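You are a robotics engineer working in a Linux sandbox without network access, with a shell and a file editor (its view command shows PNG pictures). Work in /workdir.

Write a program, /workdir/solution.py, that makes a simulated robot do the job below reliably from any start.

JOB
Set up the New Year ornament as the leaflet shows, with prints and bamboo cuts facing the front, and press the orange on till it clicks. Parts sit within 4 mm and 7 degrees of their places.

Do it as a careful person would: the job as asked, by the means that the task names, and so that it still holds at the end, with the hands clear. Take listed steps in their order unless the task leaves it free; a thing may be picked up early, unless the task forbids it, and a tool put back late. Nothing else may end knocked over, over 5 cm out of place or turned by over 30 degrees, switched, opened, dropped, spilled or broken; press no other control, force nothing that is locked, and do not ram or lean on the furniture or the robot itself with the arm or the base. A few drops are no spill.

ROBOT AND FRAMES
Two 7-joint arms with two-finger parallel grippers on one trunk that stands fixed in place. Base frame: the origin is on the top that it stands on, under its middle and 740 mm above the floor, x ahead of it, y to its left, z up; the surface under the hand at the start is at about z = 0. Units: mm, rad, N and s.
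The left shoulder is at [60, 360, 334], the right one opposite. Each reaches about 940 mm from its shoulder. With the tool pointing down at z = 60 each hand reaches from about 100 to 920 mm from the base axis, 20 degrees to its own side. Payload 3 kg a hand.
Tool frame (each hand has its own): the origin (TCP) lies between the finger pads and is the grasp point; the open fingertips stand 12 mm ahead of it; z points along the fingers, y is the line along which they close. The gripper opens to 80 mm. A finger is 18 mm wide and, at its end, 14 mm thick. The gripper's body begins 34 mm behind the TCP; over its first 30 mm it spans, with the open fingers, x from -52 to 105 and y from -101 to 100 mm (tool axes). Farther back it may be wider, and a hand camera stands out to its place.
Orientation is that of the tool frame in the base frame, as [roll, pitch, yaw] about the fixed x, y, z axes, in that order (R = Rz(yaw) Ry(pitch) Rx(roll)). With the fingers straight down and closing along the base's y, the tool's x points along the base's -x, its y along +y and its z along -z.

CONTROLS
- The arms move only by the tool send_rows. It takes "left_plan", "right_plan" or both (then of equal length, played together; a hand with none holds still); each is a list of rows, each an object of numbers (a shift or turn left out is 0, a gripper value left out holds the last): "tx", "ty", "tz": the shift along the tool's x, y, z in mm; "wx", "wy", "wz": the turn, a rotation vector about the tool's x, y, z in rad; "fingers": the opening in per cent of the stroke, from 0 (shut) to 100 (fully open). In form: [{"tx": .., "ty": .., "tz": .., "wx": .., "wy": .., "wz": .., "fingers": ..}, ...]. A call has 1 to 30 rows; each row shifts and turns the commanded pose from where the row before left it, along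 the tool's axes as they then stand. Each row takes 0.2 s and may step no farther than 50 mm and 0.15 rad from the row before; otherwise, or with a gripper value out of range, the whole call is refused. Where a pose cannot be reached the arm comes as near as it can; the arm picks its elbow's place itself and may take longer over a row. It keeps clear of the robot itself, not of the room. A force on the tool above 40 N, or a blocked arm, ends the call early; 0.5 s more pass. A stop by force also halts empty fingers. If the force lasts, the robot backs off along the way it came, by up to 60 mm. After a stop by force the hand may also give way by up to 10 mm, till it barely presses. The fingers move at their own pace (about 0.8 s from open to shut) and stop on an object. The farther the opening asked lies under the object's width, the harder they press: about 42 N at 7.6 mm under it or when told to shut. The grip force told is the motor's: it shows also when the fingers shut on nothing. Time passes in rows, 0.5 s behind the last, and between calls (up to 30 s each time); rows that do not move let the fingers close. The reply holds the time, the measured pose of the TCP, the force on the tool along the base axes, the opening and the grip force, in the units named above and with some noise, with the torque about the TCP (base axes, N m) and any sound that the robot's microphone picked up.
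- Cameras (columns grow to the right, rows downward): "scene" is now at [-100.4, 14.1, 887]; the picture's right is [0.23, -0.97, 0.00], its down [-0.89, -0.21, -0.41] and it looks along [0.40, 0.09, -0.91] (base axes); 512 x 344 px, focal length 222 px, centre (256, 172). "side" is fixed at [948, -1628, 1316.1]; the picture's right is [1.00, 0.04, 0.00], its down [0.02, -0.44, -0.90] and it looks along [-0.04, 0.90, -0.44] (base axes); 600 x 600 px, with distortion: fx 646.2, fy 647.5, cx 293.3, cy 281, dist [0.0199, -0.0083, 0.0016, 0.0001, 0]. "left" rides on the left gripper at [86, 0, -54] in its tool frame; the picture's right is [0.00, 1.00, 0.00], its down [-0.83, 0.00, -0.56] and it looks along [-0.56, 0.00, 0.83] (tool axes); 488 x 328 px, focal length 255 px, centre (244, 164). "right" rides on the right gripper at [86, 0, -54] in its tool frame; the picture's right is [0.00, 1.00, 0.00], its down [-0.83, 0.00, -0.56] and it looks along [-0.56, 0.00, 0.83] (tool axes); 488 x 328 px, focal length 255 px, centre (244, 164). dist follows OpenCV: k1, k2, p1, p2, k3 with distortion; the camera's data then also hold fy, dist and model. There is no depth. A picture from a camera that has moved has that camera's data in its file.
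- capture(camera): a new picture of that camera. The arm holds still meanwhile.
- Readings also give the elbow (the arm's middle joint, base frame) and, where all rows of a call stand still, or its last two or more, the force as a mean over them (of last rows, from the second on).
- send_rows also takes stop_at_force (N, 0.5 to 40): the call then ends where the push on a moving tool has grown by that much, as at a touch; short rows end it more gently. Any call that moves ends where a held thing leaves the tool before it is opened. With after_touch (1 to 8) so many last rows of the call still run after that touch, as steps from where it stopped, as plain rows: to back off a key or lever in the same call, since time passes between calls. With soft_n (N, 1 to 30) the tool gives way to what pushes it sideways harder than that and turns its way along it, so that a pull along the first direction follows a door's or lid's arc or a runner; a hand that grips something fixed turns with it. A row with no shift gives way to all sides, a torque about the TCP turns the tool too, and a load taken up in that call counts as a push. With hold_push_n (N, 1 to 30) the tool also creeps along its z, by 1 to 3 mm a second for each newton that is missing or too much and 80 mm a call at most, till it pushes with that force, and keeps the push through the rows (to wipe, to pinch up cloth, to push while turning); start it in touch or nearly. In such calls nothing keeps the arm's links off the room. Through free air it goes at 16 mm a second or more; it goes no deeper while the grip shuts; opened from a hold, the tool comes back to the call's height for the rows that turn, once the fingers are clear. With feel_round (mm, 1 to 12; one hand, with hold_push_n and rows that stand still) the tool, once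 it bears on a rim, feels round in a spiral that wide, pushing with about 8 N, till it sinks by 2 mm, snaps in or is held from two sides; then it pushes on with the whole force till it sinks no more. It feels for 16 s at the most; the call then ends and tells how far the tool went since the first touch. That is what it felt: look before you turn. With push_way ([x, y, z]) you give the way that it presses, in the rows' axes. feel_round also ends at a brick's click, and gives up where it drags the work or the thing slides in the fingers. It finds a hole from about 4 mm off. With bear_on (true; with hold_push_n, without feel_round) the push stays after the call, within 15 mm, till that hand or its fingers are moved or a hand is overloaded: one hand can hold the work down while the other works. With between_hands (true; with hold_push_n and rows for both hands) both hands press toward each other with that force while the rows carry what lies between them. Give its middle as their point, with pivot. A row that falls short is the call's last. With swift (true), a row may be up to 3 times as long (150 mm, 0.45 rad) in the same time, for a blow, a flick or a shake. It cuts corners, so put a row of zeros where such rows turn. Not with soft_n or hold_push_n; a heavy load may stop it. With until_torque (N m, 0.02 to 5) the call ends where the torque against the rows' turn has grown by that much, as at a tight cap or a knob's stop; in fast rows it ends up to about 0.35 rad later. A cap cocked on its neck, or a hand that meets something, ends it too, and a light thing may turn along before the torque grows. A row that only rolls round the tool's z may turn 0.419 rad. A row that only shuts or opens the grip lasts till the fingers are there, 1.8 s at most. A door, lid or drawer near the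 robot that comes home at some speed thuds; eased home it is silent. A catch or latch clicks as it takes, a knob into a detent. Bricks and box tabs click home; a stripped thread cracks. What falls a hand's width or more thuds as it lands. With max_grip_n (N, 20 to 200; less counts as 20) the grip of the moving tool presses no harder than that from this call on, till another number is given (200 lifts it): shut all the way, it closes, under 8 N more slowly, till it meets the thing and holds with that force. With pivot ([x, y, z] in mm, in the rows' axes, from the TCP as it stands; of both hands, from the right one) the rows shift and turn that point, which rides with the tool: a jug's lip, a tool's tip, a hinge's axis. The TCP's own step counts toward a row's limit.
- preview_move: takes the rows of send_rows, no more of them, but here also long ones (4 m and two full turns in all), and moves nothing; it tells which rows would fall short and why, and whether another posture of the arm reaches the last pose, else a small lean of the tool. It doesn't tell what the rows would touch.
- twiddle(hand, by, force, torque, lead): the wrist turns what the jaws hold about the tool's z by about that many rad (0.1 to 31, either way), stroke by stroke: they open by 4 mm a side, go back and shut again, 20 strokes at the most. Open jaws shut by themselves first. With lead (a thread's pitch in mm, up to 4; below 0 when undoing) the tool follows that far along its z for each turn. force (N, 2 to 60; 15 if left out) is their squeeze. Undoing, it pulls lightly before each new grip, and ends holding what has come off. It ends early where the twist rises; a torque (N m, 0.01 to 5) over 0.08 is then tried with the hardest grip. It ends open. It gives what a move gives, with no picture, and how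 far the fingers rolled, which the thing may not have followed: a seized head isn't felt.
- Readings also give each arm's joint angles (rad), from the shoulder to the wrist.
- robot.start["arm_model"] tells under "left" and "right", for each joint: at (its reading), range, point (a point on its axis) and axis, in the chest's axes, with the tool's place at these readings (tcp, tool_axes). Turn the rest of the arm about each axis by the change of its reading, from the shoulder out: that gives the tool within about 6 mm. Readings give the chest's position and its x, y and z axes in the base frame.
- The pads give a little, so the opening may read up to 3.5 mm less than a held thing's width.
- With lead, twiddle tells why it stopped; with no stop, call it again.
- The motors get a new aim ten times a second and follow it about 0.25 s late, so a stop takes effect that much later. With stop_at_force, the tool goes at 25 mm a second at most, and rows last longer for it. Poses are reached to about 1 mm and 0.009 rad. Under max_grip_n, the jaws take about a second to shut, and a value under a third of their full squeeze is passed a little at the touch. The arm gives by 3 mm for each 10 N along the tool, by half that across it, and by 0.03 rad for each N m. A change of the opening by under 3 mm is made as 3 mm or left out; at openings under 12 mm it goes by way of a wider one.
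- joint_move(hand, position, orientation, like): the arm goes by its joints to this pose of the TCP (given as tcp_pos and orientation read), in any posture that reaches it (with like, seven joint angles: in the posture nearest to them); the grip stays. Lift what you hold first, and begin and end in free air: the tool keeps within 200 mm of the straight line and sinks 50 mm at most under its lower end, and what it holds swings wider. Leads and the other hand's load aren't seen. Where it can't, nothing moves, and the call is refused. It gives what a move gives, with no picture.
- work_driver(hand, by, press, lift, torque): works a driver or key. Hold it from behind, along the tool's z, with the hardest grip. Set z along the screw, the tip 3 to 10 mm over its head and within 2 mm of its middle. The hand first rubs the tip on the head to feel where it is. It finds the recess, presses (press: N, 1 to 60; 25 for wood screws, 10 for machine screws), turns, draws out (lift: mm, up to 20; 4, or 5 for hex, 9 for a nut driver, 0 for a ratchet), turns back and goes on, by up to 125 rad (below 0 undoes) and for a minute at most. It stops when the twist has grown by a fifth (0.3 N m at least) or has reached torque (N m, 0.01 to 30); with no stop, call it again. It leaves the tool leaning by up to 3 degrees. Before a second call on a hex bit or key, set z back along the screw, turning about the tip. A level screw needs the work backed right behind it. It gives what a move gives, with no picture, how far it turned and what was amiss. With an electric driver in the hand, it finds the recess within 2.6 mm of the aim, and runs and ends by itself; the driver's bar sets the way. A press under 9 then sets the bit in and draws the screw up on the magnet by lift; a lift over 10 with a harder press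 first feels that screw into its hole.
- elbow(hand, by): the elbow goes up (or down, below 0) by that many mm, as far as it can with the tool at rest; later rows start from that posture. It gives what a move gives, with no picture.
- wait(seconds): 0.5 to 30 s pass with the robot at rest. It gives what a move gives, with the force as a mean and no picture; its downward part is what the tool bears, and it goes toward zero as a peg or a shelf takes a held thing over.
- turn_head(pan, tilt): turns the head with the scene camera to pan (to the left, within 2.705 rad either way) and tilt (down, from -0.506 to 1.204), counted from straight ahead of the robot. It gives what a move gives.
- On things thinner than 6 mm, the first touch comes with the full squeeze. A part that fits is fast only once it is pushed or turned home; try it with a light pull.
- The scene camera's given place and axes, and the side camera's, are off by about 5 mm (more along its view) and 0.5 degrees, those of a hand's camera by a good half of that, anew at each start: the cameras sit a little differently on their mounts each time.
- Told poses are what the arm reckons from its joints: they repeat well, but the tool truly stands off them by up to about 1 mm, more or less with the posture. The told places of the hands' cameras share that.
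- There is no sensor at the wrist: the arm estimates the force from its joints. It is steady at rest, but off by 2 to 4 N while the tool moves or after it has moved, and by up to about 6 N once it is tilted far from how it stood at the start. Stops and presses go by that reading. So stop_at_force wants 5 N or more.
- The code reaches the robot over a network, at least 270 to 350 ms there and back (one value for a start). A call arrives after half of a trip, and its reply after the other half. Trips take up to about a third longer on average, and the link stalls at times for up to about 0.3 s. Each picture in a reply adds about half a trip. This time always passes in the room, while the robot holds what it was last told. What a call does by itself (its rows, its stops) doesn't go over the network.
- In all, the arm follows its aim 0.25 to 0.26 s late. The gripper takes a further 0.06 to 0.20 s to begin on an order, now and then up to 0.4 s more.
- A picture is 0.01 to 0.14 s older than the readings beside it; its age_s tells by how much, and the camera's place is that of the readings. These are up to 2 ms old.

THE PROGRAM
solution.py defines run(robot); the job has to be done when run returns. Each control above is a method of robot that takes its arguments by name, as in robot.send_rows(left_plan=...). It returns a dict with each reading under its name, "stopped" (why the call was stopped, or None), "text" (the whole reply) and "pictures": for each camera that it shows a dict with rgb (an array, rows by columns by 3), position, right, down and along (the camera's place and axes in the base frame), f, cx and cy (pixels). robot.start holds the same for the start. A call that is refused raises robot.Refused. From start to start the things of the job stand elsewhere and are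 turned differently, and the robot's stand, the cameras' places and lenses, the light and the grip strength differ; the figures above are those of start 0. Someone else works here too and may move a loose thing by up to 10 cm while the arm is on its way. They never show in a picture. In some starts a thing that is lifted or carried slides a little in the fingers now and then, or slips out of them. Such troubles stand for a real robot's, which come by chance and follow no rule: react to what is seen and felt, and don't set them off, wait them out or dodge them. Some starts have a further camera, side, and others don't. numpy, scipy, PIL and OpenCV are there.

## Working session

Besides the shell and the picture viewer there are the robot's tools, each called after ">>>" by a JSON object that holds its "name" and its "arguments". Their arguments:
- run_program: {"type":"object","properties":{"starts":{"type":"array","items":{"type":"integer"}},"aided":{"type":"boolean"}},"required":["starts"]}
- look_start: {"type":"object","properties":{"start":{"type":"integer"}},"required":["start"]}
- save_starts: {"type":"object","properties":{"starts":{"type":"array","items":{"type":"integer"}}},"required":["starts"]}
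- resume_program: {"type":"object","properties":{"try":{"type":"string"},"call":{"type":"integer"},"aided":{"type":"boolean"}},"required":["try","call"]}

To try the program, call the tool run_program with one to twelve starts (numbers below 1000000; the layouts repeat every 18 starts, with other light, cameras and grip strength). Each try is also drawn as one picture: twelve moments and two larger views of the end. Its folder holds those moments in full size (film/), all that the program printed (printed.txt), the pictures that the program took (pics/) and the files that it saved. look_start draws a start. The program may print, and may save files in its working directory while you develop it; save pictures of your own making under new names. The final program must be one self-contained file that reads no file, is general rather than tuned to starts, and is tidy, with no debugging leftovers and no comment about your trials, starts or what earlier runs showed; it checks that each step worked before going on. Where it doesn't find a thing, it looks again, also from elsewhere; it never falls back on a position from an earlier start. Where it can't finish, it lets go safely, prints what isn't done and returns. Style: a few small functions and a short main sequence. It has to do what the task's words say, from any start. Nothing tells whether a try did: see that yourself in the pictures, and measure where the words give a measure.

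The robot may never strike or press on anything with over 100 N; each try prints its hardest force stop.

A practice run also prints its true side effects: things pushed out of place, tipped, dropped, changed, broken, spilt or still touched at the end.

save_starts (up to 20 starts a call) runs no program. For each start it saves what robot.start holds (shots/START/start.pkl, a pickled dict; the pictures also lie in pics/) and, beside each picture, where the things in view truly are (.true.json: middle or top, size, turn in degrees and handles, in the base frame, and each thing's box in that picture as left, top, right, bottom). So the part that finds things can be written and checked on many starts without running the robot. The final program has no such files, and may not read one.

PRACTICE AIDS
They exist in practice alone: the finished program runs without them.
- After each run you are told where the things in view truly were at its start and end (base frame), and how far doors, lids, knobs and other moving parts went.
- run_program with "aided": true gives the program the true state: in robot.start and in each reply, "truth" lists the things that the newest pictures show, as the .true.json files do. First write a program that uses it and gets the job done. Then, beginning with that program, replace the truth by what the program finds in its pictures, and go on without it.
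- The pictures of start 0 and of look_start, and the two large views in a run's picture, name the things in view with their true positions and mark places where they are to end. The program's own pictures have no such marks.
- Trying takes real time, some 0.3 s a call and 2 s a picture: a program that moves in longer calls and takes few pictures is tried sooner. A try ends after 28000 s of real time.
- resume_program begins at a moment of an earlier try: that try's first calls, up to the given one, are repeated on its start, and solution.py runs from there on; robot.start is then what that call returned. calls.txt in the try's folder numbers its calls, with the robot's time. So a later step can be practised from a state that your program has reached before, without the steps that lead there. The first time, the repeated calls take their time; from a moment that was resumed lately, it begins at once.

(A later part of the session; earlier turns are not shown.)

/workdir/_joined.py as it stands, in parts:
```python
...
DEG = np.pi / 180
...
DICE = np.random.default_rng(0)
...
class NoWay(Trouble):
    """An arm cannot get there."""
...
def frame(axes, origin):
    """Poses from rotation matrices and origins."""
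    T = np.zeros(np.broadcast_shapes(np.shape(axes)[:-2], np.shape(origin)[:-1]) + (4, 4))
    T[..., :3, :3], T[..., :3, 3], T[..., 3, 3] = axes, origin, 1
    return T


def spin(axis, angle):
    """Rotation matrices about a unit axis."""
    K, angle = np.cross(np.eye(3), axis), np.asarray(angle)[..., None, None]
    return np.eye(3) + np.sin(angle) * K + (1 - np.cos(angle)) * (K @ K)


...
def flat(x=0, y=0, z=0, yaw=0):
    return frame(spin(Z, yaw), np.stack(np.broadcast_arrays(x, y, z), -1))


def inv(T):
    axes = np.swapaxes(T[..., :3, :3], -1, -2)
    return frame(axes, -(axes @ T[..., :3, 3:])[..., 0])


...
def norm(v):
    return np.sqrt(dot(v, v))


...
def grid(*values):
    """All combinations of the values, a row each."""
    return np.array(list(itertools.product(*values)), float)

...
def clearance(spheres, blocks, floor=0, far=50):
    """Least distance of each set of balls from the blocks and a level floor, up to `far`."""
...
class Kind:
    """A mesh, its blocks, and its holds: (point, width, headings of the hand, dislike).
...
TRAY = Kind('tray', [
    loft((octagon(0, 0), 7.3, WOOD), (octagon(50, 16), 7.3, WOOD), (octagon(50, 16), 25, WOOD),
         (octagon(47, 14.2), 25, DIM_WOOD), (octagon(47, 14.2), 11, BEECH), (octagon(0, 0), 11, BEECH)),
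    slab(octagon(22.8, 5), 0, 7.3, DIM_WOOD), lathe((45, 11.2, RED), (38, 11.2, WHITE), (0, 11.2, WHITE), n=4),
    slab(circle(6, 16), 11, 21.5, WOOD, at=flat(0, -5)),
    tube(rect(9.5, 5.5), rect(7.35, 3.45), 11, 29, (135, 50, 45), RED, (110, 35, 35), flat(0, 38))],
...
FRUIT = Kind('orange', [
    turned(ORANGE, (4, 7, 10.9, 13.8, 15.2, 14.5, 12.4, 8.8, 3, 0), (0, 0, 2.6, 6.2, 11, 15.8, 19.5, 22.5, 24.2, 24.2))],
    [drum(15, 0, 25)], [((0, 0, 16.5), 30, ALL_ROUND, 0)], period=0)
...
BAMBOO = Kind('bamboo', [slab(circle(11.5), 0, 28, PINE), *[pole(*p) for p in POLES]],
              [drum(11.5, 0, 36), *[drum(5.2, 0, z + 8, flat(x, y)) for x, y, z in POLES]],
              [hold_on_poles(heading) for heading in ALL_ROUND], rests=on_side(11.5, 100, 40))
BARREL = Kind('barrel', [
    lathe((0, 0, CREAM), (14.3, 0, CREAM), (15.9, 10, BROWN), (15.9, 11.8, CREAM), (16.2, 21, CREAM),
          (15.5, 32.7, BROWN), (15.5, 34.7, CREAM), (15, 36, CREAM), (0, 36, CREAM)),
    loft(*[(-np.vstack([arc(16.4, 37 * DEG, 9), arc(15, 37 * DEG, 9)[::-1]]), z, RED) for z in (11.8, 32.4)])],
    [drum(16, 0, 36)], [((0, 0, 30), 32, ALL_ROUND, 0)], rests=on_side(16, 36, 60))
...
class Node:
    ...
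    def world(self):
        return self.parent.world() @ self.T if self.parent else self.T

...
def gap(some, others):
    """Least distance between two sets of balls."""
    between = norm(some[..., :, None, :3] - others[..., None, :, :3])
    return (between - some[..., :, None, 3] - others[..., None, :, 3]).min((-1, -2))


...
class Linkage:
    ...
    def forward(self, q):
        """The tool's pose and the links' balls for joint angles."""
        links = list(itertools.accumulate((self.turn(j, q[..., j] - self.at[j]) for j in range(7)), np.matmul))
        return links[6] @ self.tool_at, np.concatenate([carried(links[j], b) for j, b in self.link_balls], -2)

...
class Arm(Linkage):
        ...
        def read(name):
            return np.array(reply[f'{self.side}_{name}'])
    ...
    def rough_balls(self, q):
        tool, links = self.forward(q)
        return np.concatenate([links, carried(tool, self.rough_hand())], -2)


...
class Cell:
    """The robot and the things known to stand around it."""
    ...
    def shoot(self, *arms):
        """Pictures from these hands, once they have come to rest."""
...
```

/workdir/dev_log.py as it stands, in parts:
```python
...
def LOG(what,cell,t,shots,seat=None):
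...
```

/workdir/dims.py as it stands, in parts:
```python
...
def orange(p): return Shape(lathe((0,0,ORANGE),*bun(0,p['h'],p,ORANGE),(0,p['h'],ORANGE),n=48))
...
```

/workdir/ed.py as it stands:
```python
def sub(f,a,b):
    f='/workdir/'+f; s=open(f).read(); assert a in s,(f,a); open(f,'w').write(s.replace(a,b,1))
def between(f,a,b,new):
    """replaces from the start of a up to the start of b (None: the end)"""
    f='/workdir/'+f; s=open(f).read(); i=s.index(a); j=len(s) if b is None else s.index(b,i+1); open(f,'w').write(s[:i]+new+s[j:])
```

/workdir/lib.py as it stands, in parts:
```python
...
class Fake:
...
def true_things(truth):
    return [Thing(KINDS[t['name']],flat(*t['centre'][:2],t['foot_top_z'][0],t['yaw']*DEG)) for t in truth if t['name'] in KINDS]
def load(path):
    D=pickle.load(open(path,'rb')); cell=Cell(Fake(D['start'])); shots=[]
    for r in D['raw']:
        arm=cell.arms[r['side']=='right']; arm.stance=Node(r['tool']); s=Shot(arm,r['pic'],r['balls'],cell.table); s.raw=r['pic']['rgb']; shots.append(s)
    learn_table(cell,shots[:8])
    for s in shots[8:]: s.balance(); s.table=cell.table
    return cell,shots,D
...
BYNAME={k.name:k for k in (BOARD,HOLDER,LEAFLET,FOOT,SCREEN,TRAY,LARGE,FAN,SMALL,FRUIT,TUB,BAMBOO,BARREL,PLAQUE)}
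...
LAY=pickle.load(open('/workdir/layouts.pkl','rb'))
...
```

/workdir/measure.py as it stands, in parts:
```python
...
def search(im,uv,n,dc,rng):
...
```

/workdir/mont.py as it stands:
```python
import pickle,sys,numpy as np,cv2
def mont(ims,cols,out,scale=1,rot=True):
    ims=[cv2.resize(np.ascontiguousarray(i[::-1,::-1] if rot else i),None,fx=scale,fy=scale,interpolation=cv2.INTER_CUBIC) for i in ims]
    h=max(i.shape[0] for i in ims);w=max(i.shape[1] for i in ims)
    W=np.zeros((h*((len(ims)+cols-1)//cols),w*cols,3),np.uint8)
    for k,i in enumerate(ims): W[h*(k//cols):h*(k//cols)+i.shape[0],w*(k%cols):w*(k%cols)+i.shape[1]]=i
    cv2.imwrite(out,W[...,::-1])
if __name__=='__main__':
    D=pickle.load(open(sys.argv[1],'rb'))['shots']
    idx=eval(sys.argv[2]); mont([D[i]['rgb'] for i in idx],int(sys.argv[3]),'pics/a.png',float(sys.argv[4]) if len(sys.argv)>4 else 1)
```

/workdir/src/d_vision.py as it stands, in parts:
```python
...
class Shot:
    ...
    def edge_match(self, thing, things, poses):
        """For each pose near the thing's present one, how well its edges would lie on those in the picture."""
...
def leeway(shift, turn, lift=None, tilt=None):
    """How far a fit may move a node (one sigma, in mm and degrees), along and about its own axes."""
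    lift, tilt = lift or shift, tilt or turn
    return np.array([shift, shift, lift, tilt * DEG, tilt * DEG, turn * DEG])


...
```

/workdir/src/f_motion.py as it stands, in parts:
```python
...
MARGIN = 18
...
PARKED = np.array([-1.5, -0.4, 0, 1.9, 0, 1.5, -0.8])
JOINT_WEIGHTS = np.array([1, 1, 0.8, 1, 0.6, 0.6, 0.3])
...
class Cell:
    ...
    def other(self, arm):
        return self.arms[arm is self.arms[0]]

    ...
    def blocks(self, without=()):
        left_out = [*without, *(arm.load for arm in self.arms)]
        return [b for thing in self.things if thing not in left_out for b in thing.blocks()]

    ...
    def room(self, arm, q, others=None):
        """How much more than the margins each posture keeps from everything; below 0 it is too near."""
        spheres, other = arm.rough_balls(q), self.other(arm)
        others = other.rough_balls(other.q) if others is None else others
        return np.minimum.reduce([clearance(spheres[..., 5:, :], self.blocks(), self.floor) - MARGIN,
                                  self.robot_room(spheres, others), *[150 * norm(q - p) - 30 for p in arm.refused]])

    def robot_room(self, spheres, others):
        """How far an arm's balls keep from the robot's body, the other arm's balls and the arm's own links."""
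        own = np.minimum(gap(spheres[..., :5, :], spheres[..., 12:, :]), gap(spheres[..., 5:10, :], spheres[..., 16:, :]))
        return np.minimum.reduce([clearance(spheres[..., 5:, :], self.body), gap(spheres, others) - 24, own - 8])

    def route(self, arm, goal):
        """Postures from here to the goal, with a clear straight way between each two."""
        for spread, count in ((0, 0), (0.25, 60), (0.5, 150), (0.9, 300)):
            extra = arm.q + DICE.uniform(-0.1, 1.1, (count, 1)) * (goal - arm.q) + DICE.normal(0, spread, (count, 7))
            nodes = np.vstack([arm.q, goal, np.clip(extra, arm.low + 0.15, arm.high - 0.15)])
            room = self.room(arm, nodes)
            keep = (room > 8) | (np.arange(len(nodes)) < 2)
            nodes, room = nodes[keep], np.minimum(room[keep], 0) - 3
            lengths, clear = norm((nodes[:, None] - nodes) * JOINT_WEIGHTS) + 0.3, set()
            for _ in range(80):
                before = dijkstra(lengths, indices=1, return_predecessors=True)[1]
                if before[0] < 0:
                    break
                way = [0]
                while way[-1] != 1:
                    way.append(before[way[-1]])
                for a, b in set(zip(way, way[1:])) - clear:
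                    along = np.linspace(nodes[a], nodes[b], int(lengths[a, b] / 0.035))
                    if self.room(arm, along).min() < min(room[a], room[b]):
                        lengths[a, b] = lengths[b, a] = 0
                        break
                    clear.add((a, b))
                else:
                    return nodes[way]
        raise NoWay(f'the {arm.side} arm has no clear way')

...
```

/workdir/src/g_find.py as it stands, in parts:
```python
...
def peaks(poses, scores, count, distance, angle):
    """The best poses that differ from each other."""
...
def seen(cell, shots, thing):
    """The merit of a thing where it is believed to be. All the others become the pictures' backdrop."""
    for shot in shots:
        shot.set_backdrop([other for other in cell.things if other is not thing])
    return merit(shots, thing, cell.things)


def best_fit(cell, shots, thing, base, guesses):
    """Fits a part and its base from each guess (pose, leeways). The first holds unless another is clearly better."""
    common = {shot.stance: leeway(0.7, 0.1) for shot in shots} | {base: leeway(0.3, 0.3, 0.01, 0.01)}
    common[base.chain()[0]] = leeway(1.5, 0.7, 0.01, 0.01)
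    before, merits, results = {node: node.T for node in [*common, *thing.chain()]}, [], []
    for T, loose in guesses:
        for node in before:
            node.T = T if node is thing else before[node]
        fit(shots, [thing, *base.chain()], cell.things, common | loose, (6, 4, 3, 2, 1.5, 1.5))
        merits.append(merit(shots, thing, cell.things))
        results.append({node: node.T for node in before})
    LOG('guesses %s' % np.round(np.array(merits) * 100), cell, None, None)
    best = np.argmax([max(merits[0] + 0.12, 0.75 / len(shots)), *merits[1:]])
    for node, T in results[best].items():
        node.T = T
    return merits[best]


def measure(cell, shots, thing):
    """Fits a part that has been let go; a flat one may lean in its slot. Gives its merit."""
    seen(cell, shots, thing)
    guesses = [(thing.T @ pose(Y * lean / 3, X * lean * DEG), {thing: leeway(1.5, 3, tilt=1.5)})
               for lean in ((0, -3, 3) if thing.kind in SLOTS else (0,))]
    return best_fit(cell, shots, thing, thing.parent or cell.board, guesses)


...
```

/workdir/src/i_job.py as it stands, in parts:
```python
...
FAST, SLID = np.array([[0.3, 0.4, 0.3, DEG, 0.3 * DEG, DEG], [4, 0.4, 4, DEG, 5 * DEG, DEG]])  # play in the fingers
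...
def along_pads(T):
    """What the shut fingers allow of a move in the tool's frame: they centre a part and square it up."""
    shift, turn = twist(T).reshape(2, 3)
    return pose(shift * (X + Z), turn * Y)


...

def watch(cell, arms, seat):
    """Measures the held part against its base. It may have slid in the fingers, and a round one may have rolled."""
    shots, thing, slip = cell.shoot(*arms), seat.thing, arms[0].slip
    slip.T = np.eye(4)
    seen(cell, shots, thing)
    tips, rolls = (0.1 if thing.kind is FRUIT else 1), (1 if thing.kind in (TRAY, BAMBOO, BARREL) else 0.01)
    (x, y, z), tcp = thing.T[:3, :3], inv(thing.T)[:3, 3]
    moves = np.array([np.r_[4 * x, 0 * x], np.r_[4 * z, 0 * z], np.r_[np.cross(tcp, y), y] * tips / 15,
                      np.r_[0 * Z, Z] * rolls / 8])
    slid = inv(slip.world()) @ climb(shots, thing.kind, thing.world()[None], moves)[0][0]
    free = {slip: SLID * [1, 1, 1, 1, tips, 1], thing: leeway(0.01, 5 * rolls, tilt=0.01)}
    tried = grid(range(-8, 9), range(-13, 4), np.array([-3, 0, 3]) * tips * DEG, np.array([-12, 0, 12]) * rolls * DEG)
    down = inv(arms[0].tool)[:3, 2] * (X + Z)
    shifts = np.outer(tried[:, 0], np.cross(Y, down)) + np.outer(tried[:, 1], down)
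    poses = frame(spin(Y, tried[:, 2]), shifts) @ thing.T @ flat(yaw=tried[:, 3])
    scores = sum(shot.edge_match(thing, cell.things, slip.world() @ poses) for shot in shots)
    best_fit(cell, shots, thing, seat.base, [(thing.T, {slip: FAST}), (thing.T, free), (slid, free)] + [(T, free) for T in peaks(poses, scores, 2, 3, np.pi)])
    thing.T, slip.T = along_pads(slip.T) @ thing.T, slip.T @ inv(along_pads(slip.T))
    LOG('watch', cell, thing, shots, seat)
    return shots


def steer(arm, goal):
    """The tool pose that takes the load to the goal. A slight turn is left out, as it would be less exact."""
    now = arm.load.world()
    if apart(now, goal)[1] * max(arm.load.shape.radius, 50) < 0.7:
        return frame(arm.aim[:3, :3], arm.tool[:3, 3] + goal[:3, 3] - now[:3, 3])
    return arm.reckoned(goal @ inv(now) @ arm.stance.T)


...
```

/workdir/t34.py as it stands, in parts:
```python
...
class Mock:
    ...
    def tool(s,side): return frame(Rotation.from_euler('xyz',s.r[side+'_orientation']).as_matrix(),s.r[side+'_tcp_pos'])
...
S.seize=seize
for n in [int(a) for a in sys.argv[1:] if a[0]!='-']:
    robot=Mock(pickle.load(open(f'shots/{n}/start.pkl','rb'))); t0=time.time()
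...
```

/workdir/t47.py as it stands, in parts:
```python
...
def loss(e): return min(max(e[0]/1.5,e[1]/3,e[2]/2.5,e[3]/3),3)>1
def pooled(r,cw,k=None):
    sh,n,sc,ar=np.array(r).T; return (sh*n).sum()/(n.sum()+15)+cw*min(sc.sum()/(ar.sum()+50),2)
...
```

```bash
cd /workdir && cat > t48.py <<'E'
exec(open('t47.py').read().split('for cams')[0])
for cams in (2,1):
  B=[a for a in A if len(a[4][0][0])==cams]; print(cams,[sum(a[1]==s for a in B) for s in (0,1)])
  for use in ((0,1,2),(0,1,3),(0,3),(0,3,4),(0,2,3),(0,1,3,4),(0,1,2,3),(0,1,2,3,4)):
    row=[]
    for cw,margin,floor in ((.25,.08,0),(.12,.04,0),(.12,.08,0),(.12,.12,0),(.12,.12,.6),(0,.08,0)):
        bad=[0,0]
        for name,slide,run,n,rec in B:
            rec=[rec[k] for k in use if k<len(rec)]
            m=[pooled(r,cw) for r,_ in rec]; m[0]=max(m[0]+margin,floor); bad[slide]+=loss(rec[np.argmax(m)][1])
        row.append('%2d/%-3d'%tuple(bad))
    print('  %-16s'%(use,),'oracle %3d  '%sum(min(loss(a[4][k][1]) for k in use if k<len(a[4])) for a in B if a[1]),' '.join(row))
R=collections.defaultdict(list)
for name,slide,run,n,rec in A:
    if slide and len(rec[0][0])==2: R[name].append(min([e for _,e in rec],key=lambda e:max(e[0]/1.5,e[1]/3,e[2]/2.5,e[3]/3)))
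for k,v in sorted(R.items()):
    bad=[np.round(e,1).tolist() for e in v if loss(e)]; print(k,len(bad),len(v),bad[:4])
E
python t48.py
```

```text
2 [81, 162]
  (0, 1, 2)        oracle  98    0/101  0/101  0/101  0/103  0/107  0/101
  (0, 1, 3)        oracle  46    2/48   1/48   1/48   1/49   0/54   1/48 
  (0, 3)           oracle  46    5/48   4/48   4/48   3/49   1/54   3/48 
  (0, 3, 4)        oracle   8    3/11   2/11   2/11   2/13   1/18   2/11 
  (0, 2, 3)        oracle  41    3/43   2/42   2/42   2/43   0/49   2/42 
  (0, 1, 3, 4)     oracle   8    2/11   1/11   1/11   1/13   1/18   1/11 
  (0, 1, 2, 3)     oracle  41    2/43   1/42   1/42   1/43   0/49   1/42 
  (0, 1, 2, 3, 4)  oracle   8    2/11   1/11   1/11   1/13   1/18   1/11 
1 [59, 118]
  (0, 1, 2)        oracle  97    0/103  0/103  0/103  0/102  0/104  0/101
  (0, 1, 3)        oracle  58    2/62   3/62   2/63   2/63   2/68   2/63 
  (0, 3)           oracle  58    4/62   5/62   4/63   4/63   2/68   4/62 
  (0, 3, 4)        oracle  14    2/27   3/29   2/29   2/29   1/41   0/26 
  (0, 2, 3)        oracle  55    1/62   2/62   1/63   1/63   1/67   0/63 
  (0, 1, 3, 4)     oracle  14    2/27   3/29   2/29   2/29   1/41   0/26 
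  (0, 1, 2, 3)     oracle  55    1/62   2/62   1/63   1/63   1/67   0/63 
  (0, 1, 2, 3, 4)  oracle  14    2/27   3/29   2/29   2/29   1/41   0/26 
bamboo 0 8 []
barrel 2 14 [[0.6, 0.2, 2.5, 1.9], [0.7, 0.1, 2.5, 3.4]]
fan 1 16 [[0.8, 3.3, 1.1, 0.0]]
foot 0 20 []
large mochi 0 16 []
orange 4 10 [[1.7, 0.4, 0.1, 0.0], [1.8, 6.6, 0.6, 0.0], [1.9, 0.5, 0.1, 0.0], [1.9, 0.7, 0.2, 0.0]]
plaque 1 12 [[1.1, 2.0, 3.7, 0.1]]
screen 0 18 []
small mochi 0 14 []
tray 0 18 []
tub 0 16 []
```

```bash
cd /workdir && export OMP_NUM_THREADS=1 OPENBLAS_NUM_THREADS=1 && python - <<'E'
from ed import *
between('src/i_job.py',"def watch(","def steer",'''def slides(cell, shots, arm):
    """Guesses at how the load may have slid in the fingers. Some parts can roll, and no tilt shows on the orange."""
    thing, up = arm.load, arm.tool[2, :3] * (X + Z)
    tips, rolls = (0.1 if thing.kind is FRUIT else 1), (1 if thing.kind in (TRAY, BAMBOO, BARREL) else 0.01)
    across, down, tilt, roll = grid(range(-8, 9), range(-3, 15), (-3, 0, 3), (-12, 0, 12)).T
    moves = frame(spin(Y, tilt * tips * DEG), np.outer(across, np.cross(Y, up)) - np.outer(down, up))
    poses = moves @ thing.T @ flat(yaw=roll * rolls * DEG)
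    scores = sum(shot.edge_match(thing, cell.things, arm.slip.world() @ poses) for shot in shots)
    loose = {arm.slip: SLID * [1, 1, 1, 1, tips, 1], thing: leeway(0.01, 5 * rolls, tilt=0.01)}
    return [(T, loose) for T in (thing.T, *peaks(poses, scores, 3, 3, np.pi))]


def watch(cell, arms, seat):
    """Measures the held part against its base."""
    shots, thing, slip = cell.shoot(*arms), seat.thing, arms[0].slip
    slip.T = np.eye(4)
    best_fit(cell, shots, thing, seat.base, [(thing.T, {slip: FAST}), *slides(cell, shots, arms[0])])
    thing.T, slip.T = along_pads(slip.T) @ thing.T, slip.T @ inv(along_pads(slip.T))
    LOG('watch', cell, thing, shots, seat)
    return shots


''')
sub('src/g_find.py',"""    before, merits, results = {node""","""    seen(cell, shots, thing)
    before, merits, results = {node""")
sub('src/g_find.py',"""    seen(cell, shots, thing)
    guesses = [(thing.T @""","""    guesses = [(thing.T @""")
sub('src/g_find.py',"np.argmax([max(merits[0] + 0.12, 0.75 / len(shots)), *merits[1:]])","np.argmax([merits[0] + 0.1, *merits[1:]])")
E
grep -c "no clear way" runs/021*/printed.txt | tr '\n' ' '; grep -h REFUSED runs/021*/log.txt | cut -c13-230 | sed 's/joint_move was refused//' | head -40
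```

```text
runs/021_start1/printed.txt:0 runs/021_start10/printed.txt:0 runs/021_start13/printed.txt:12 runs/021_start15/printed.txt:0 runs/021_start16/printed.txt:22 runs/021_start17/printed.txt:21 runs/021_start4/printed.txt:4 runs/021_start6/printed.txt:2 runs/021_start8/printed.txt:5 runs/021_start9/printed.txt:1 left from [0.45, -0.44, -1.36, 2.72, 2.57, -0.52, -0.65] to [0.12, -0.46, -0.62, 2.69, 1.59, -0.07, -0.25] other [-1.49, -0.4, -0.0, 1.9, -0.0, 1.5, -0.8] room 32.0 load tray : it found no way the
left from [0.09, -0.45, -0.59, 2.68, 1.64, -0.06, -0.3] to [-0.22, -0.48, 0.12, 2.66, 0.61, 0.38, 0.15] other [-1.49, -0.4, -0.0, 1.9, -0.0, 1.5, -0.8] room 32.0 load tray : it found no way there;
left from [0.34, 0.13, 0.81, 2.16, -0.66, 0.52, -2.33] to [-0.06, -0.28, 1.1, 2.41, -1.58, 0.06, -2.52] other [-1.49, -0.4, -0.0, 1.9, -0.0, 1.5, -0.79] room 32.0 load tub : it found no way there;
left from [-0.02, -0.26, 1.06, 2.41, -1.58, 0.07, -2.54] to [-0.43, -0.69, 1.36, 2.66, -2.48, -0.4, -2.72] other [-1.49, -0.4, -0.0, 1.9, -0.0, 1.5, -0.79] room 5.304943209463104 load tub : it fou
left from [-0.02, -0.26, 1.06, 2.41, -1.58, 0.07, -2.54] to [-0.23, -0.48, 1.21, 2.54, -2.03, -0.16, -2.63] other [-1.49, -0.4, -0.0, 1.9, -0.0, 1.5, -0.79] room 32.0 load tub : it found no way th
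left from [-0.99, 1.24, 2.3, 2.74, -1.7, 0.16, -2.49] to [-0.32, 1.58, 2.46, 2.89, -2.09, -0.15, -2.6] other [-1.49, -0.4, -0.0, 1.9, 0.0, 1.5, -0.8] room 32.0 load None : it found no way there; n
left from [-0.7, 1.35, 2.42, 2.78, -2.0, -0.06, -2.39] to [-0.32, 1.58, 2.46, 2.89, -2.09, -0.15, -2.6] other [-1.49, -0.4, -0.0, 1.9, 0.0, 1.5, -0.8] room 32.0 load None : it found no way there; 
right from [0.21, 0.63, 0.48, 1.46, -0.17, 1.22, 0.76] to [0.77, 0.97, 0.65, 1.31, -0.23, 1.13, 1.27] other [-1.49, -0.4, -0.01, 1.9, -0.0, 1.5, -0.8] room 4.020018519295064 load None : it found n
right from [0.5, 0.8, 0.56, 1.38, -0.19, 1.18, 1.01] to [0.77, 0.97, 0.65, 1.31, -0.23, 1.13, 1.27] other [-1.48, -0.4, -0.01, 1.9, -0.0, 1.5, -0.8] room 4.020018519295064 load None : it found no 
right from [0.65, 0.87, 0.57, 1.35, -0.18, 1.15, 1.12] to [0.77, 0.97, 0.65, 1.31, -0.23, 1.13, 1.27] other [-1.48, -0.4, -0.01, 1.9, -0.0, 1.5, -0.8] room 4.020018519295064 load None : it found n
right from [0.65, 0.95, 0.72, 1.36, -0.4, 1.13, -0.26] to [0.68, 1.01, 0.82, 1.38, -0.57, 1.1, -1.67] other [-1.48, -0.4, -0.01, 1.9, -0.0, 1.5, -0.8] room 4.021657055280855 load None : it found n
right from [0.65, 0.99, 0.79, 1.37, -0.51, 1.13, -0.96] to [0.68, 1.01, 0.82, 1.38, -0.57, 1.1, -1.67] other [-1.48, -0.4, -0.01, 1.9, -0.0, 1.5, -0.8] room 4.021657055280855 load None : it found 
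right from [0.66, 1.0, 0.82, 1.37, -0.56, 1.12, -1.3] to [0.68, 1.01, 0.82, 1.38, -0.57, 1.1, -1.67] other [-1.48, -0.4, -0.01, 1.9, -0.0, 1.5, -0.8] room 4.021657055280855 load None : it found no
left from [0.7, 0.42, 0.43, 1.99, 2.17, -0.11, 0.8] to [0.83, -0.08, -0.26, 2.34, 2.3, -0.24, 0.33] other [-1.5, -0.4, -0.0, 1.9, 0.0, 1.5, -0.8] room 32.0 load bamboo : it found no way there; not
right from [0.44, 0.1, 0.09, 2.39, 2.62, -0.39, 1.0] to [1.1, 0.19, -0.45, 2.17, 1.83, -0.16, 0.09] other [-1.5, -0.4, -0.0, 1.9, 0.0, 1.5, -0.8] room 32.0 load plaque : it found no way there; not
right from [0.67, 0.14, -0.07, 2.29, 2.16, -0.28, 0.61] to [1.1, 0.19, -0.45, 2.17, 1.83, -0.16, 0.09] other [-1.49, -0.4, -0.0, 1.9, 0.0, 1.5, -0.8] room 32.0 load plaque : it found no way there;
right from [1.11, 0.19, -0.46, 2.17, 1.82, -0.16, 0.11] to [1.46, 0.3, -0.51, 2.12, 0.81, 0.23, -0.79] other [-1.49, -0.4, -0.0, 1.9, 0.0, 1.5, -0.8] room 32.0 load plaque : it found no way there;
right from [1.11, 0.19, -0.46, 2.17, 1.82, -0.16, 0.11] to [1.28, 0.24, -0.48, 2.15, 1.31, 0.03, -0.34] other [-1.49, -0.4, -0.0, 1.9, 0.0, 1.5, -0.8] room 32.0 load plaque : it found no way there
right from [-0.77, 0.88, 1.74, 2.69, -1.67, 1.02, -2.2] to [-0.75, 0.89, 1.63, 2.95, -2.02, 0.94, -1.31] other [-1.48, -0.4, -0.02, 1.9, -0.0, 1.5, -0.79] room 2.4402953668456178 load None : it fo
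right from [-0.77, 0.88, 1.74, 2.69, -1.67, 1.02, -2.2] to [-0.76, 0.88, 1.68, 2.82, -1.85, 0.98, -1.76] other [-1.48, -0.4, -0.02, 1.9, -0.0, 1.5, -0.79] room 24.71168482230638 load None : it fou
right from [-0.76, 0.86, 1.69, 2.82, -1.84, 0.96, -1.75] to [-0.75, 0.89, 1.63, 2.95, -2.02, 0.94, -1.31] other [-1.48, -0.4, -0.02, 1.9, -0.0, 1.5, -0.8] room 2.4402953668456178 load None : it fo
right from [-0.76, 0.86, 1.69, 2.82, -1.84, 0.96, -1.75] to [-0.75, 0.87, 1.66, 2.88, -1.93, 0.95, -1.53] other [-1.48, -0.4, -0.02, 1.9, -0.0, 1.5, -0.8] room 12.95444146402798 load None : it fou
right from [-2.4, -1.37, -1.36, 0.44, -0.3, 1.73, -1.16] to [-2.59, -1.58, -0.73, 0.28, 0.47, 1.75, -1.36] other [-1.5, -0.4, 0.0, 1.9, 0.0, 1.5, -0.8] room 32.0 load None : it found no way there;
left from [-2.27, -0.74, -0.31, 0.81, -0.02, 1.48, -1.1] to [-2.71, -0.9, -0.52, 0.25, 0.07, 1.48, -1.28] other [-1.52, -0.4, 0.01, 1.9, 0.0, 1.5, -0.8] room 32.0 load None : it found no way there
right from [-2.02, -0.83, 0.04, 1.35, 0.16, 1.25, -1.38] to [-2.71, -1.26, 0.09, 0.79, 0.5, 1.0, -2.05] other [-1.49, -0.4, -0.0, 1.9, -0.0, 1.5, -0.8] room 32.0 load None : it found no way there;
left from [0.16, 0.56, 0.55, 1.32, -0.05, 1.44, -1.85] to [0.85, 1.04, 0.59, 1.12, -0.26, 1.35, -2.25] other [-1.49, -0.4, -0.01, 1.9, -0.0, 1.5, -0.79] room 3.9952563828354926 load None : it foun
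left from [0.5, 0.8, 0.58, 1.23, -0.16, 1.39, -2.04] to [0.85, 1.04, 0.59, 1.12, -0.26, 1.35, -2.25] other [-1.49, -0.4, -0.01, 1.9, -0.0, 1.5, -0.79] room 3.9952563828354926 load None : it found 
left from [0.65, 0.92, 0.62, 1.18, -0.24, 1.37, -2.14] to [0.85, 1.04, 0.59, 1.12, -0.26, 1.35, -2.25] other [-1.49, -0.4, -0.01, 1.9, -0.0, 1.5, -0.79] room 3.9952563828354926 load None : it foun
left from [0.18, 0.82, 0.82, 1.21, -0.67, 1.61, -2.17] to [0.71, 1.25, 1.16, 0.97, -0.93, 1.66, -2.61] other [-1.49, -0.4, -0.01, 1.9, -0.0, 1.5, -0.8] room 8.037936952045726 load None : it found 
left from [0.46, 1.01, 0.95, 1.1, -0.76, 1.62, -2.4] to [0.71, 1.25, 1.16, 0.97, -0.93, 1.66, -2.61] other [-1.49, -0.4, -0.01, 1.9, -0.0, 1.5, -0.8] room 8.037936952045726 load None : it found no
left from [0.6, 1.11, 1.0, 1.05, -0.8, 1.62, -2.51] to [0.71, 1.25, 1.16, 0.97, -0.93, 1.66, -2.61] other [-1.49, -0.4, -0.01, 1.9, -0.0, 1.5, -0.8] room 8.037936952045726 load None : it found no 
right from [0.93, -0.12, 0.17, 2.33, 1.74, 0.08, -1.97] to [1.53, -0.34, -0.42, 2.4, 2.71, -0.43, -1.97] other [-1.49, -0.4, -0.0, 1.9, -0.0, 1.5, -0.8] room 32.0 load barrel : it found no way the
left from [-2.25, -1.56, -0.24, 0.63, -1.01, 1.91, -1.29] to [-2.21, -1.57, -0.92, 0.69, -2.17, 2.01, -0.96] other [-1.49, -0.4, -0.01, 1.91, -0.0, 1.49, -0.8] room 11.725913531034962 load None : 
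right from [0.48, -1.02, -1.06, 2.89, -0.62, 0.75, -1.19] to [1.01, -1.18, -1.75, 2.86, -1.2, 0.74, -0.84] other [-1.49, -0.4, -0.0, 1.9, 0.0, 1.5, -0.79] room 4.003898077588133 load None : it fou
right from [0.74, -1.09, -1.4, 2.88, -0.9, 0.74, -1.03] to [1.01, -1.18, -1.75, 2.86, -1.2, 0.74, -0.84] other [-1.49, -0.4, -0.0, 1.9, 0.0, 1.5, -0.79] room 4.003898077588133 load None : it found
right from [0.87, -1.09, -1.56, 2.88, -1.01, 0.71, -0.96] to [1.01, -1.18, -1.75, 2.86, -1.2, 0.74, -0.84] other [-1.49, -0.4, -0.0, 1.9, 0.0, 1.5, -0.79] room 4.003898077588133 load None : it fou
left from [-0.74, -0.26, 1.53, 2.57, 0.4, 1.01, 0.35] to [-0.81, 0.18, 1.69, 2.49, -0.11, 1.07, 0.66] other [-1.5, -0.4, 0.0, 1.9, 0.0, 1.5, -0.8] room 32.0 load tray : it found no way there; noth
right from [0.59, 0.34, 0.75, 1.88, -0.59, 0.32, -1.06] to [1.11, 0.19, -0.09, 2.53, -0.13, 0.08, 0.21] other [-1.49, -0.4, -0.01, 1.9, -0.0, 1.5, -0.8] room 3.9984930259296476 load barrel : it fo
left from [-0.65, 0.23, 1.6, 2.31, -0.22, 0.96, -1.9] to [-0.61, -0.43, 1.47, 2.19, 0.77, 0.75, -2.56] other [-1.5, -0.4, -0.0, 1.9, -0.0, 1.5, -0.8] room 32.0 load screen : it found no way there;
```

```bash
cd /workdir && export OMP_NUM_THREADS=1 OPENBLAS_NUM_THREADS=1 && grep -h -B2 -A1 "stopped: joint" runs/021*/log.txt | cut -c1-200 | head -20; cat > t49.py <<'E'
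from lib import *
import re
seen_=set()
for f in sorted(glob.glob('runs/021*/log.txt')):
    n=int(f.split('start')[1].split('/')[0]); cell=Cell(Fake(pickle.load(open(f'shots/{n}/start.pkl','rb')))); cell.things=true_things(LAY[n])
    for l in open(f):
        if 'REFUSED' in l:
            a,b,o=[np.array(eval(x)) for x in re.findall(r'\[.*?\]',l)]; arm=cell.arms['right' in l[:20]]
            A,B=arm.forward(a)[0],arm.forward(b)[0]; key=(n,*b)
            if key in seen_: continue
            seen_.add(key); al=np.linspace(a,b,20); T=arm.forward(al)[0]; sp=arm.rough_balls(b)
            print(n,arm.side[0],A[:3,3].round(),B[:3,3].round(),'tilt',(np.arccos(-T[[0,10,19],2,2])/DEG).round(),'q6 %.2f %.2f'%(a[5],b[5]),'low %.0f'%(sp[5:,2]-sp[5:,3]).min(),'lowlink %.0f'%(sp[3:16,2]-sp[3:16,3]).min(),re.search(r'load (\S+)',l)[1])
E
python t49.py
```

```text
  1 c244 t601 survey tub [182.7 176.9   0. ] 1 err [ 0.7 -0.1 -0.1] yaw 0 tilt 0/0
  1 c244 t601 survey tub [198.   87.6   0. ] -2 err [-0.  -0.4 -0.1] yaw -0 tilt 0/0
    stopped: joint_move stopped (right hand): the force on the tool passed its limit at 68 N (the readings are fro
        TROUBLE the right arm was stopped (right hand): the force on the tool passed its limit at 68 N (the readings are from after the stop); the commanded pose is now the measured one c248
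--
        guesses [141.] 
 31 c393 t907 tray verify merit 1.41 l0.92/816 r0.93/306 miss [0.5 0.4 0.1 0. ] err [ 0.2 -0.4 -0.5] yaw -0 tilt 0/0 
    stopped: joint_move stopped (right hand): the force on the tool passed its limit at 47 N (the readings are fro
        TROUBLE the right arm was stopped (right hand): the force on the tool passed its limit at 47 N (the readings are from after the stop); the commanded pose is now the measured one c405
10 l [202. 567. 146.] [419. 640. 299.] tilt [10. 32. 48.] q6 -0.52 -0.07 low 247 lowlink 362 tray
10 l [420. 640. 301.] [533. 415. 374.] tilt [49. 51. 38.] q6 -0.06 0.38 low 337 lowlink 412 tray
10 l [ 329. -201.  306.] [ 282. -144.  313.] tilt [29. 48. 52.] q6 0.52 0.06 low 256 lowlink 360 tub
10 l [ 283. -144.  315.] [269. 118. 169.] tilt [52. 42. 30.] q6 0.07 -0.40 low 153 lowlink 267 tub
10 l [ 283. -144.  315.] [269. -45. 233.] tilt [52. 48. 42.] q6 0.07 -0.16 low 191 lowlink 308 tub
13 l [110. -25. 548.] [-137.  213.  594.] tilt [ 81.  95. 103.] q6 0.16 -0.15 low 298 lowlink 270 None
15 r [625.  31. 239.] [260. 329. 126.] tilt [ 9. 14. 20.] q6 1.22 1.13 low 114 lowlink 237 None
15 r [316. 305. 135.] [256. 329. 122.] tilt [13. 12. 10.] q6 1.13 1.10 low 109 lowlink 240 None
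15 l [ 398. -155.  178.] [524. 180. 288.] tilt [40. 41. 42.] q6 -0.11 -0.24 low 254 lowlink 364 bamboo
15 r [ 443. -227.  174.] [596. -99. 278.] tilt [20. 35. 45.] q6 -0.39 -0.16 low 230 lowlink 347 plaque
15 r [597. -99. 280.] [465. 160. 257.] tilt [46. 44. 34.] q6 -0.16 0.23 low 233 lowlink 341 plaque
15 r [597. -99. 280.] [561.  44. 284.] tilt [46. 46. 44.] q6 -0.16 0.03 low 245 lowlink 355 plaque
16 r [302.   6. 192.] [194. -37. 127.] tilt [28. 30. 30.] q6 1.02 0.94 low 113 lowlink 224 None
16 r [302.   6. 192.] [254. -14. 154.] tilt [28. 29. 30.] q6 1.02 0.98 low 131 lowlink 252 None
16 r [251. -12. 155.] [225. -23. 140.] tilt [30. 30. 30.] q6 0.96 0.95 low 122 lowlink 237 None
16 r [271. 360. 482.] [590. 123. 625.] tilt [ 77. 119. 153.] q6 1.73 1.75 low 282 lowlink 270 None
16 l [ -50.  239. 1087.] [ 384.   52. 1028.] tilt [ 90. 110. 127.] q6 1.48 1.48 low 501 lowlink 370 None
16 r [  37. -526. 1028.] [ 568. -243. 1023.] tilt [ 79. 115. 141.] q6 1.25 1.00 low 439 lowlink 320 None
17 l [613. -34. 344.] [ 275. -320.  121.] tilt [15. 17. 20.] q6 1.44 1.35 low 108 lowlink 231 None
17 l [608. -54. 267.] [ 285. -326.  171.] tilt [16. 14. 15.] q6 1.61 1.66 low 158 lowlink 286 None
17 r [379. 112. 358.] [298. -15. 326.] tilt [54. 51. 37.] q6 0.08 -0.43 low 293 lowlink 411 barrel
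17 l [ 237. -284.  632.] [ 308. -376.  284.] tilt [90. 42.  4.] q6 1.91 2.01 low 272 lowlink 272 None
4 r [ 403. -452.  271.] [ 395. -362.  129.] tilt [28. 29. 30.] q6 0.75 0.74 low 112 lowlink 224 None
6 l [313. 102. 149.] [293.  58. 178.] tilt [22. 25. 23.] q6 1.01 1.07 low 159 lowlink 286 tray
6 r [246. 341. 379.] [329.  91. 147.] tilt [42. 28. 20.] q6 0.32 0.08 low 134 lowlink 253 barrel
8 l [345. -33. 238.] [ 402. -116.  330.] tilt [ 7.  7. 21.] q6 0.96 0.75 low 301 lowlink 416 screen
```

```bash
cd /workdir && export OMP_NUM_THREADS=1 OPENBLAS_NUM_THREADS=1 && python - <<'E'
s=open('t34.py').read()
s=s.replace("for n in [int(a)","""_route=S.Cell.route
def route(self,arm,goal):
    t0=time.time()
    try: way=_route(self,arm,goal)
    except NoWay: way=None
    if '-r' in sys.argv and (way is None or len(way)>2):
        r,self.robot=self.robot,None; pickle.dump((self,arm.side,goal,way is None),open('routes/%d_%d.pkl'%(n,r.n),'wb')); self.robot=r
    if way is None: raise NoWay('no clear way')
    return way
S.Cell.route=route
S.Kind.__reduce__=lambda k:(kind_named,(k.name,))
for n in [int(a)""")
open('t34.py','w').write(s)
open('lib.py','a').write("def kind_named(name): return BYNAME[name]\n")
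E
mkdir -p routes; (timeout 570 python t34.py 1 2 3 6 7 9 -r > o1.txt 2>&1 &) ; timeout 570 python t34.py 13 14 15 16 17 5 -r > o2.txt 2>&1; sleep 30; cat o1.txt o2.txt | cut -c1-150 | uniq -c | grep -v "Trying again" | head -90; ls routes | wc -l
```

```text
      1 layout 1
      1    jump right [ 516.99 -247.99  172.01]
      1    367 moves, 34 s
      1 layout 2
      1    None TROUBLE no clear way
      1    389 moves, 36 s
      1 layout 3
      1    None TROUBLE no clear way
      1    None TROUBLE no hand has room for the tub
      1    None TROUBLE no hand has room for the tub
      1    None TROUBLE no hand has room for the tub
      1    None TROUBLE no hand has room for the tub
      1    None TROUBLE no hand has room for the tub
      1    None TROUBLE no hand has room for the tub
      1    None TROUBLE no hand has room for the tub
      1    None TROUBLE no hand has room for the tub
      1    None TROUBLE no hand has room for the tub
      1    None TROUBLE no hand has room for the tub
      1 Not done, as no hand has room for the tub: tub, bamboo, bamboo, barrel, plaque
      1    231 moves, 45 s
      1 layout 6
      1 Trying another view, as no clear way.
      1    373 moves, 39 s
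      1 layout 7
      1    None TROUBLE no hand has room for the tub
      1    None TROUBLE no hand has room for the tub
      1    None TROUBLE no hand has room for the tub
      1    None TROUBLE no hand has room for the tub
      1    None TROUBLE no hand has room for the tub
      1    None TROUBLE no hand has room for the tub
      1    None TROUBLE no hand has room for the tub
      1    None TROUBLE no hand has room for the tub
      1    None TROUBLE no hand has room for the tub
      1    None TROUBLE no hand has room for the tub
      1 Not done, as no hand has room for the tub: tub, tub, bamboo, bamboo, barrel, plaque
      1    195 moves, 62 s
      1 layout 9
      1    None TROUBLE no clear way
      1    None TROUBLE no clear way
      1    360 moves, 42 s
      1 layout 13
      1    None TROUBLE no clear way
      1    376 moves, 43 s
      1 layout 14
      1    None TROUBLE no clear way
      1 Trying another view, as no clear way.
      1    bamboo aside to [240.  80.]
      1    None TROUBLE the hand has no room to set the bamboo there
      1    None TROUBLE there is no free spot for the bamboo
      1    None TROUBLE there is no free spot for the bamboo
      1    None TROUBLE there is no free spot for the bamboo
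      1    None TROUBLE there is no free spot for the bamboo
      1    None TROUBLE there is no free spot for the bamboo
      1    None TROUBLE there is no free spot for the bamboo
      1    None TROUBLE there is no free spot for the bamboo
      1    None TROUBLE there is no free spot for the bamboo
      1    None TROUBLE there is no free spot for the bamboo
      1 Not done, as there is no free spot for the bamboo: tub, bamboo, bamboo, barrel, plaque
      1    None TROUBLE there is no free spot for the bamboo
      1    None TROUBLE there is no free spot for the bamboo
      1    None TROUBLE there is no free spot for the bamboo
      1    None TROUBLE there is no free spot for the bamboo
      1 The hands are not parked, as there is no free spot for the bamboo.
      1    240 moves, 51 s
      1 layout 15
      1    None TROUBLE no clear way
      1    None TROUBLE no clear way
      1    None TROUBLE no clear way
      1    None TROUBLE no clear way
      1 The hands are not parked, as no clear way.
      1    355 moves, 37 s
      1 layout 16
      1    379 moves, 40 s
      1 layout 17
      1    385 moves, 41 s
      1 layout 5
      1 Trying another view, as no clear way.
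      1    barrel aside to [400. 240.]
      1    None TROUBLE the hand has no room to set the barrel there
      1    None TROUBLE the hand has no room to set the barrel there
      1    None TROUBLE the hand has no room to set the barrel there
      1    None TROUBLE there is no free spot for the barrel
      1    None TROUBLE there is no free spot for the barrel
      1    None TROUBLE there is no free spot for the barrel
      1    None TROUBLE there is no free spot for the barrel
      1    None TROUBLE there is no free spot for the barrel
      1    None TROUBLE there is no free spot for the barrel
      1    None TROUBLE there is no free spot for the barrel
      1 Not done, as there is no free spot for the barrel: barrel, plaque
      1    None TROUBLE there is no free spot for the barrel
301
```

```bash
cd /workdir && export OMP_NUM_THREADS=1 OPENBLAS_NUM_THREADS=1 && python - <<'E'
from ed import *
sub('src/f_motion.py',"""        return np.minimum.reduce([clearance(spheres[..., 5:, :], self.body), gap(spheres, others) - 24, own - 8])""",
"""        body = clearance(spheres[..., 5:, :], self.body, -np.inf)
        return np.minimum.reduce([body, gap(spheres, others) - 24, own - 8])""")
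E
cat > t50.py <<'E'
from lib import *
def parts(cell,arm,q):
    sp=arm.rough_balls(q); o=cell.other(arm); ot=o.rough_balls(o.q)
    own=np.minimum(gap(sp[...,:5,:],sp[...,12:,:]),gap(sp[...,5:10,:],sp[...,16:,:]))
    return np.stack([clearance(sp[...,5:,:],cell.blocks(),-np.inf)-MARGIN,clearance(sp[...,5:,:],[],cell.floor)-MARGIN,clearance(sp[...,5:,:],cell.body,-np.inf),gap(sp,ot)-24,own-8],-1)
if __name__=='__main__':
  for f in sorted(glob.glob('routes/*.pkl')):
    cell,side,goal,failed=pickle.load(open(f,'rb')); arm=cell.arms[side=='right']
    if failed: print(f[7:-4],side[0],arm.q,goal,abs(cell.other(arm).q-PARKED).max()<.3,arm.load and arm.load.name,parts(cell,arm,arm.q).round(),parts(cell,arm,goal).round(),parts(cell,arm,np.linspace(arm.q,goal,40)).min(0).round())
E
python t50.py | sed 's/  */ /g'
```

```text
14_28 r [-1. 1.01 1.51 2.59 -1.11 1.11 1.27] [ 1.64 0.86 -1.64 2.55 0.9 0.92 -2.14] True None [ 32. 4. 50. 356. 114.] [ 22. 32. 50. 214. 179.] [ -77. -225. -22. 214. 114.]
15_355 l [ 0.05 -0.35 -0.14 2.92 0.42 0.88 -2.49] [-1.5 -0.4 0. 1.9 0. 1.5 -0.8] False None [ 32. 32. 50. 5. 122.] [ 32. 32. 50. 17. 192.] [ 32. 32. 50. -7. 122.]
2_299 r [ 1.42 1.15 -1.74 2.8 0.96 2.05 -0.37] [-1.32 0.73 1.52 2.68 0.38 0.38 1.27] True bamboo [ 32. 4. 36. 237. 36.] [ 4. 4. 50. 480. 140.] [ -66. -203. -111. 237. 36.]
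3_68 l [ 1.54 0.83 -1.74 2.83 1.15 0.92 -2.02] [-0.79 1.04 1.64 2.45 -1.17 1.21 -3.08] True tray [ 32. 4. 50. 238. 93.] [ 13. 32. 50. 284. 156.] [ -74. -251. -59. 238. 93.]
5_319 l [-0.38 -0.73 1.57 2.48 -2.25 -0.24 0.1 ] [-0.06 -1.26 1.63 2.12 1.05 1.4 1.74] True None [ 7. 32. 9. 167. 142.] [ 32. 32. 14. 43. 166.] [ 6. 32. -68. -3. 142.]
6_291 r [-1.5 -0.4 0. 1.9 0. 1.5 -0.8] [-0.61 -0.6 1.87 2.29 0.19 0.71 1.51] False None [ 32. 32. 50. 205. 174.] [ 32. 32. 6. 18. 218.] [ 32. 32. 6. -91. 174.]
9_67 l [ 1. 1.24 -1.59 2.73 1.03 2.06 -0.49] [-0.97 0.72 1.19 2.56 -2.41 -0.32 -2.25] True tray [ 32. 4. 50. 330. 59.] [ 13. 32. 50. 363. 109.] [ -72. -283. -58. 330. 39.]
9_68 l [ 1. 1.24 -1.59 2.73 1.03 2.06 -0.49] [-0.97 0.72 1.19 2.56 -2.41 -0.32 -2.25] True tray [ 32. 4. 50. 330. 59.] [ 13. 32. 50. 363. 109.] [ -72. -283. -58. 330. 39.]
```

```bash
cd /workdir && export OMP_NUM_THREADS=1 OPENBLAS_NUM_THREADS=1 && cat > t51.py <<'E'
from lib import *
R=[];F=[]
for f in sorted(glob.glob('routes/*.pkl')):
    cell,side,goal,failed=pickle.load(open(f,'rb')); arm=cell.arms[side=='right']
    for k in range(4 if failed else 1):
        t0=time.time()
        try: w=cell.route(arm,goal); L=norm(np.diff(w,axis=0)*JOINT_WEIGHTS).sum()/norm((goal-arm.q)*JOINT_WEIGHTS); R.append((L,len(w),time.time()-t0,(np.arccos(-arm.forward(w)[0][:,2,2]).max()/DEG)))
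        except NoWay: F.append(f[7:-4])
print(F,np.mean(R,0),np.percentile(R,[90,100],axis=0))
E
python t51.py & python - <<'E'
import time; time.sleep(3)
from ed import *
between('src/f_motion.py',"        for spread, count in ((0, 0)","            room = self.room(arm, nodes)",'''        for spread, count in ((0, 0), (0.15, 60), (0.3, 150), (0.3, 300), (0.5, 400), (0.8, 500)):
            share = np.clip(DICE.uniform(-0.3, 1.3, (count, 1)) + DICE.normal(0, spread, (count, 7)), 0, 1)
            extra = arm.q + share * (goal - arm.q) + DICE.normal(0, spread, (count, 7))
            extra += DICE.uniform(0, 1, (count, 1)) ** 2 * (PARKED - extra) * [0, 1, 1, 1, 0.5, 0.5, 0]  # more upright
            nodes = np.vstack([arm.q, goal, np.clip(extra, arm.low + 0.15, arm.high - 0.15)])
''')
sub('src/f_motion.py',"keep = (room > 8)","keep = (room > 4)")
sub('src/f_motion.py',"for _ in range(80):","for _ in range(count // 2 + 1):")
E
python t51.py; wait
```

```text
['13_71', '14_28', '14_28', '14_28', '14_28', '15_355', '15_355', '15_355', '15_355', '17_202', '17_215', '1_65', '2_299', '2_299', '2_299', '2_299', '3_55', '3_68', '3_68', '3_68', '5_319', '5_319', '5_319', '5_319', '5_70', '6_291', '6_291', '6_291', '6_291', '6_63', '9_67', '9_67', '9_67', '9_68', '9_68', '9_68', '9_68'] [1.13 3.15 0.24  nan] [[1.33 4.   0.48  nan]
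 [2.   5.   6.4   nan]]
Still running in the background as job /tmp/bash_jobs.1000/ecc17925eb5d (pid 7530)./workdir/t51.py:7: RuntimeWarning: invalid value encountered in arccos
  try: w=cell.route(arm,goal); L=norm(np.diff(w,axis=0)*JOINT_WEIGHTS).sum()/norm((goal-arm.q)*JOINT_WEIGHTS); R.append((L,len(w),time.time()-t0,(np.arccos(-arm.forward(w)[0][:,2,2]).max()/DEG)))
/workdir/t51.py:7: RuntimeWarning: invalid value encountered in arccos
  try: w=cell.route(arm,goal); L=norm(np.diff(w,axis=0)*JOINT_WEIGHTS).sum()/norm((goal-arm.q)*JOINT_WEIGHTS); R.append((L,len(w),time.time()-t0,(np.arccos(-arm.forward(w)[0][:,2,2]).max()/DEG)))
```

```bash
sleep 60; cat /tmp/bash_jobs.1000/ecc17925eb5d/stdout | tail -3; ps aux | grep "t5[0-9]\|t34" | head
```

```text
 [2.   5.   6.4   nan]]
['13_71', '14_28', '15_355', '15_355', '15_355', '15_355', '17_202', '17_215', '2_299', '2_299', '2_299', '2_299', '3_55', '3_68', '3_68', '3_68', '5_319', '5_319', '5_319', '5_319', '6_291', '6_291', '6_291', '6_291', '9_67', '9_67', '9_67', '9_67', '9_68', '9_68', '9_68', '9_68'] [1.1  3.1  0.76  nan] [[ 1.24  3.8   1.39   nan]
 [ 1.56  4.   15.66   nan]]
agent     7672  0.0  0.0   4320  2636 ?        S    10:14   0:00 grep t5[0-9]\|t34
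```

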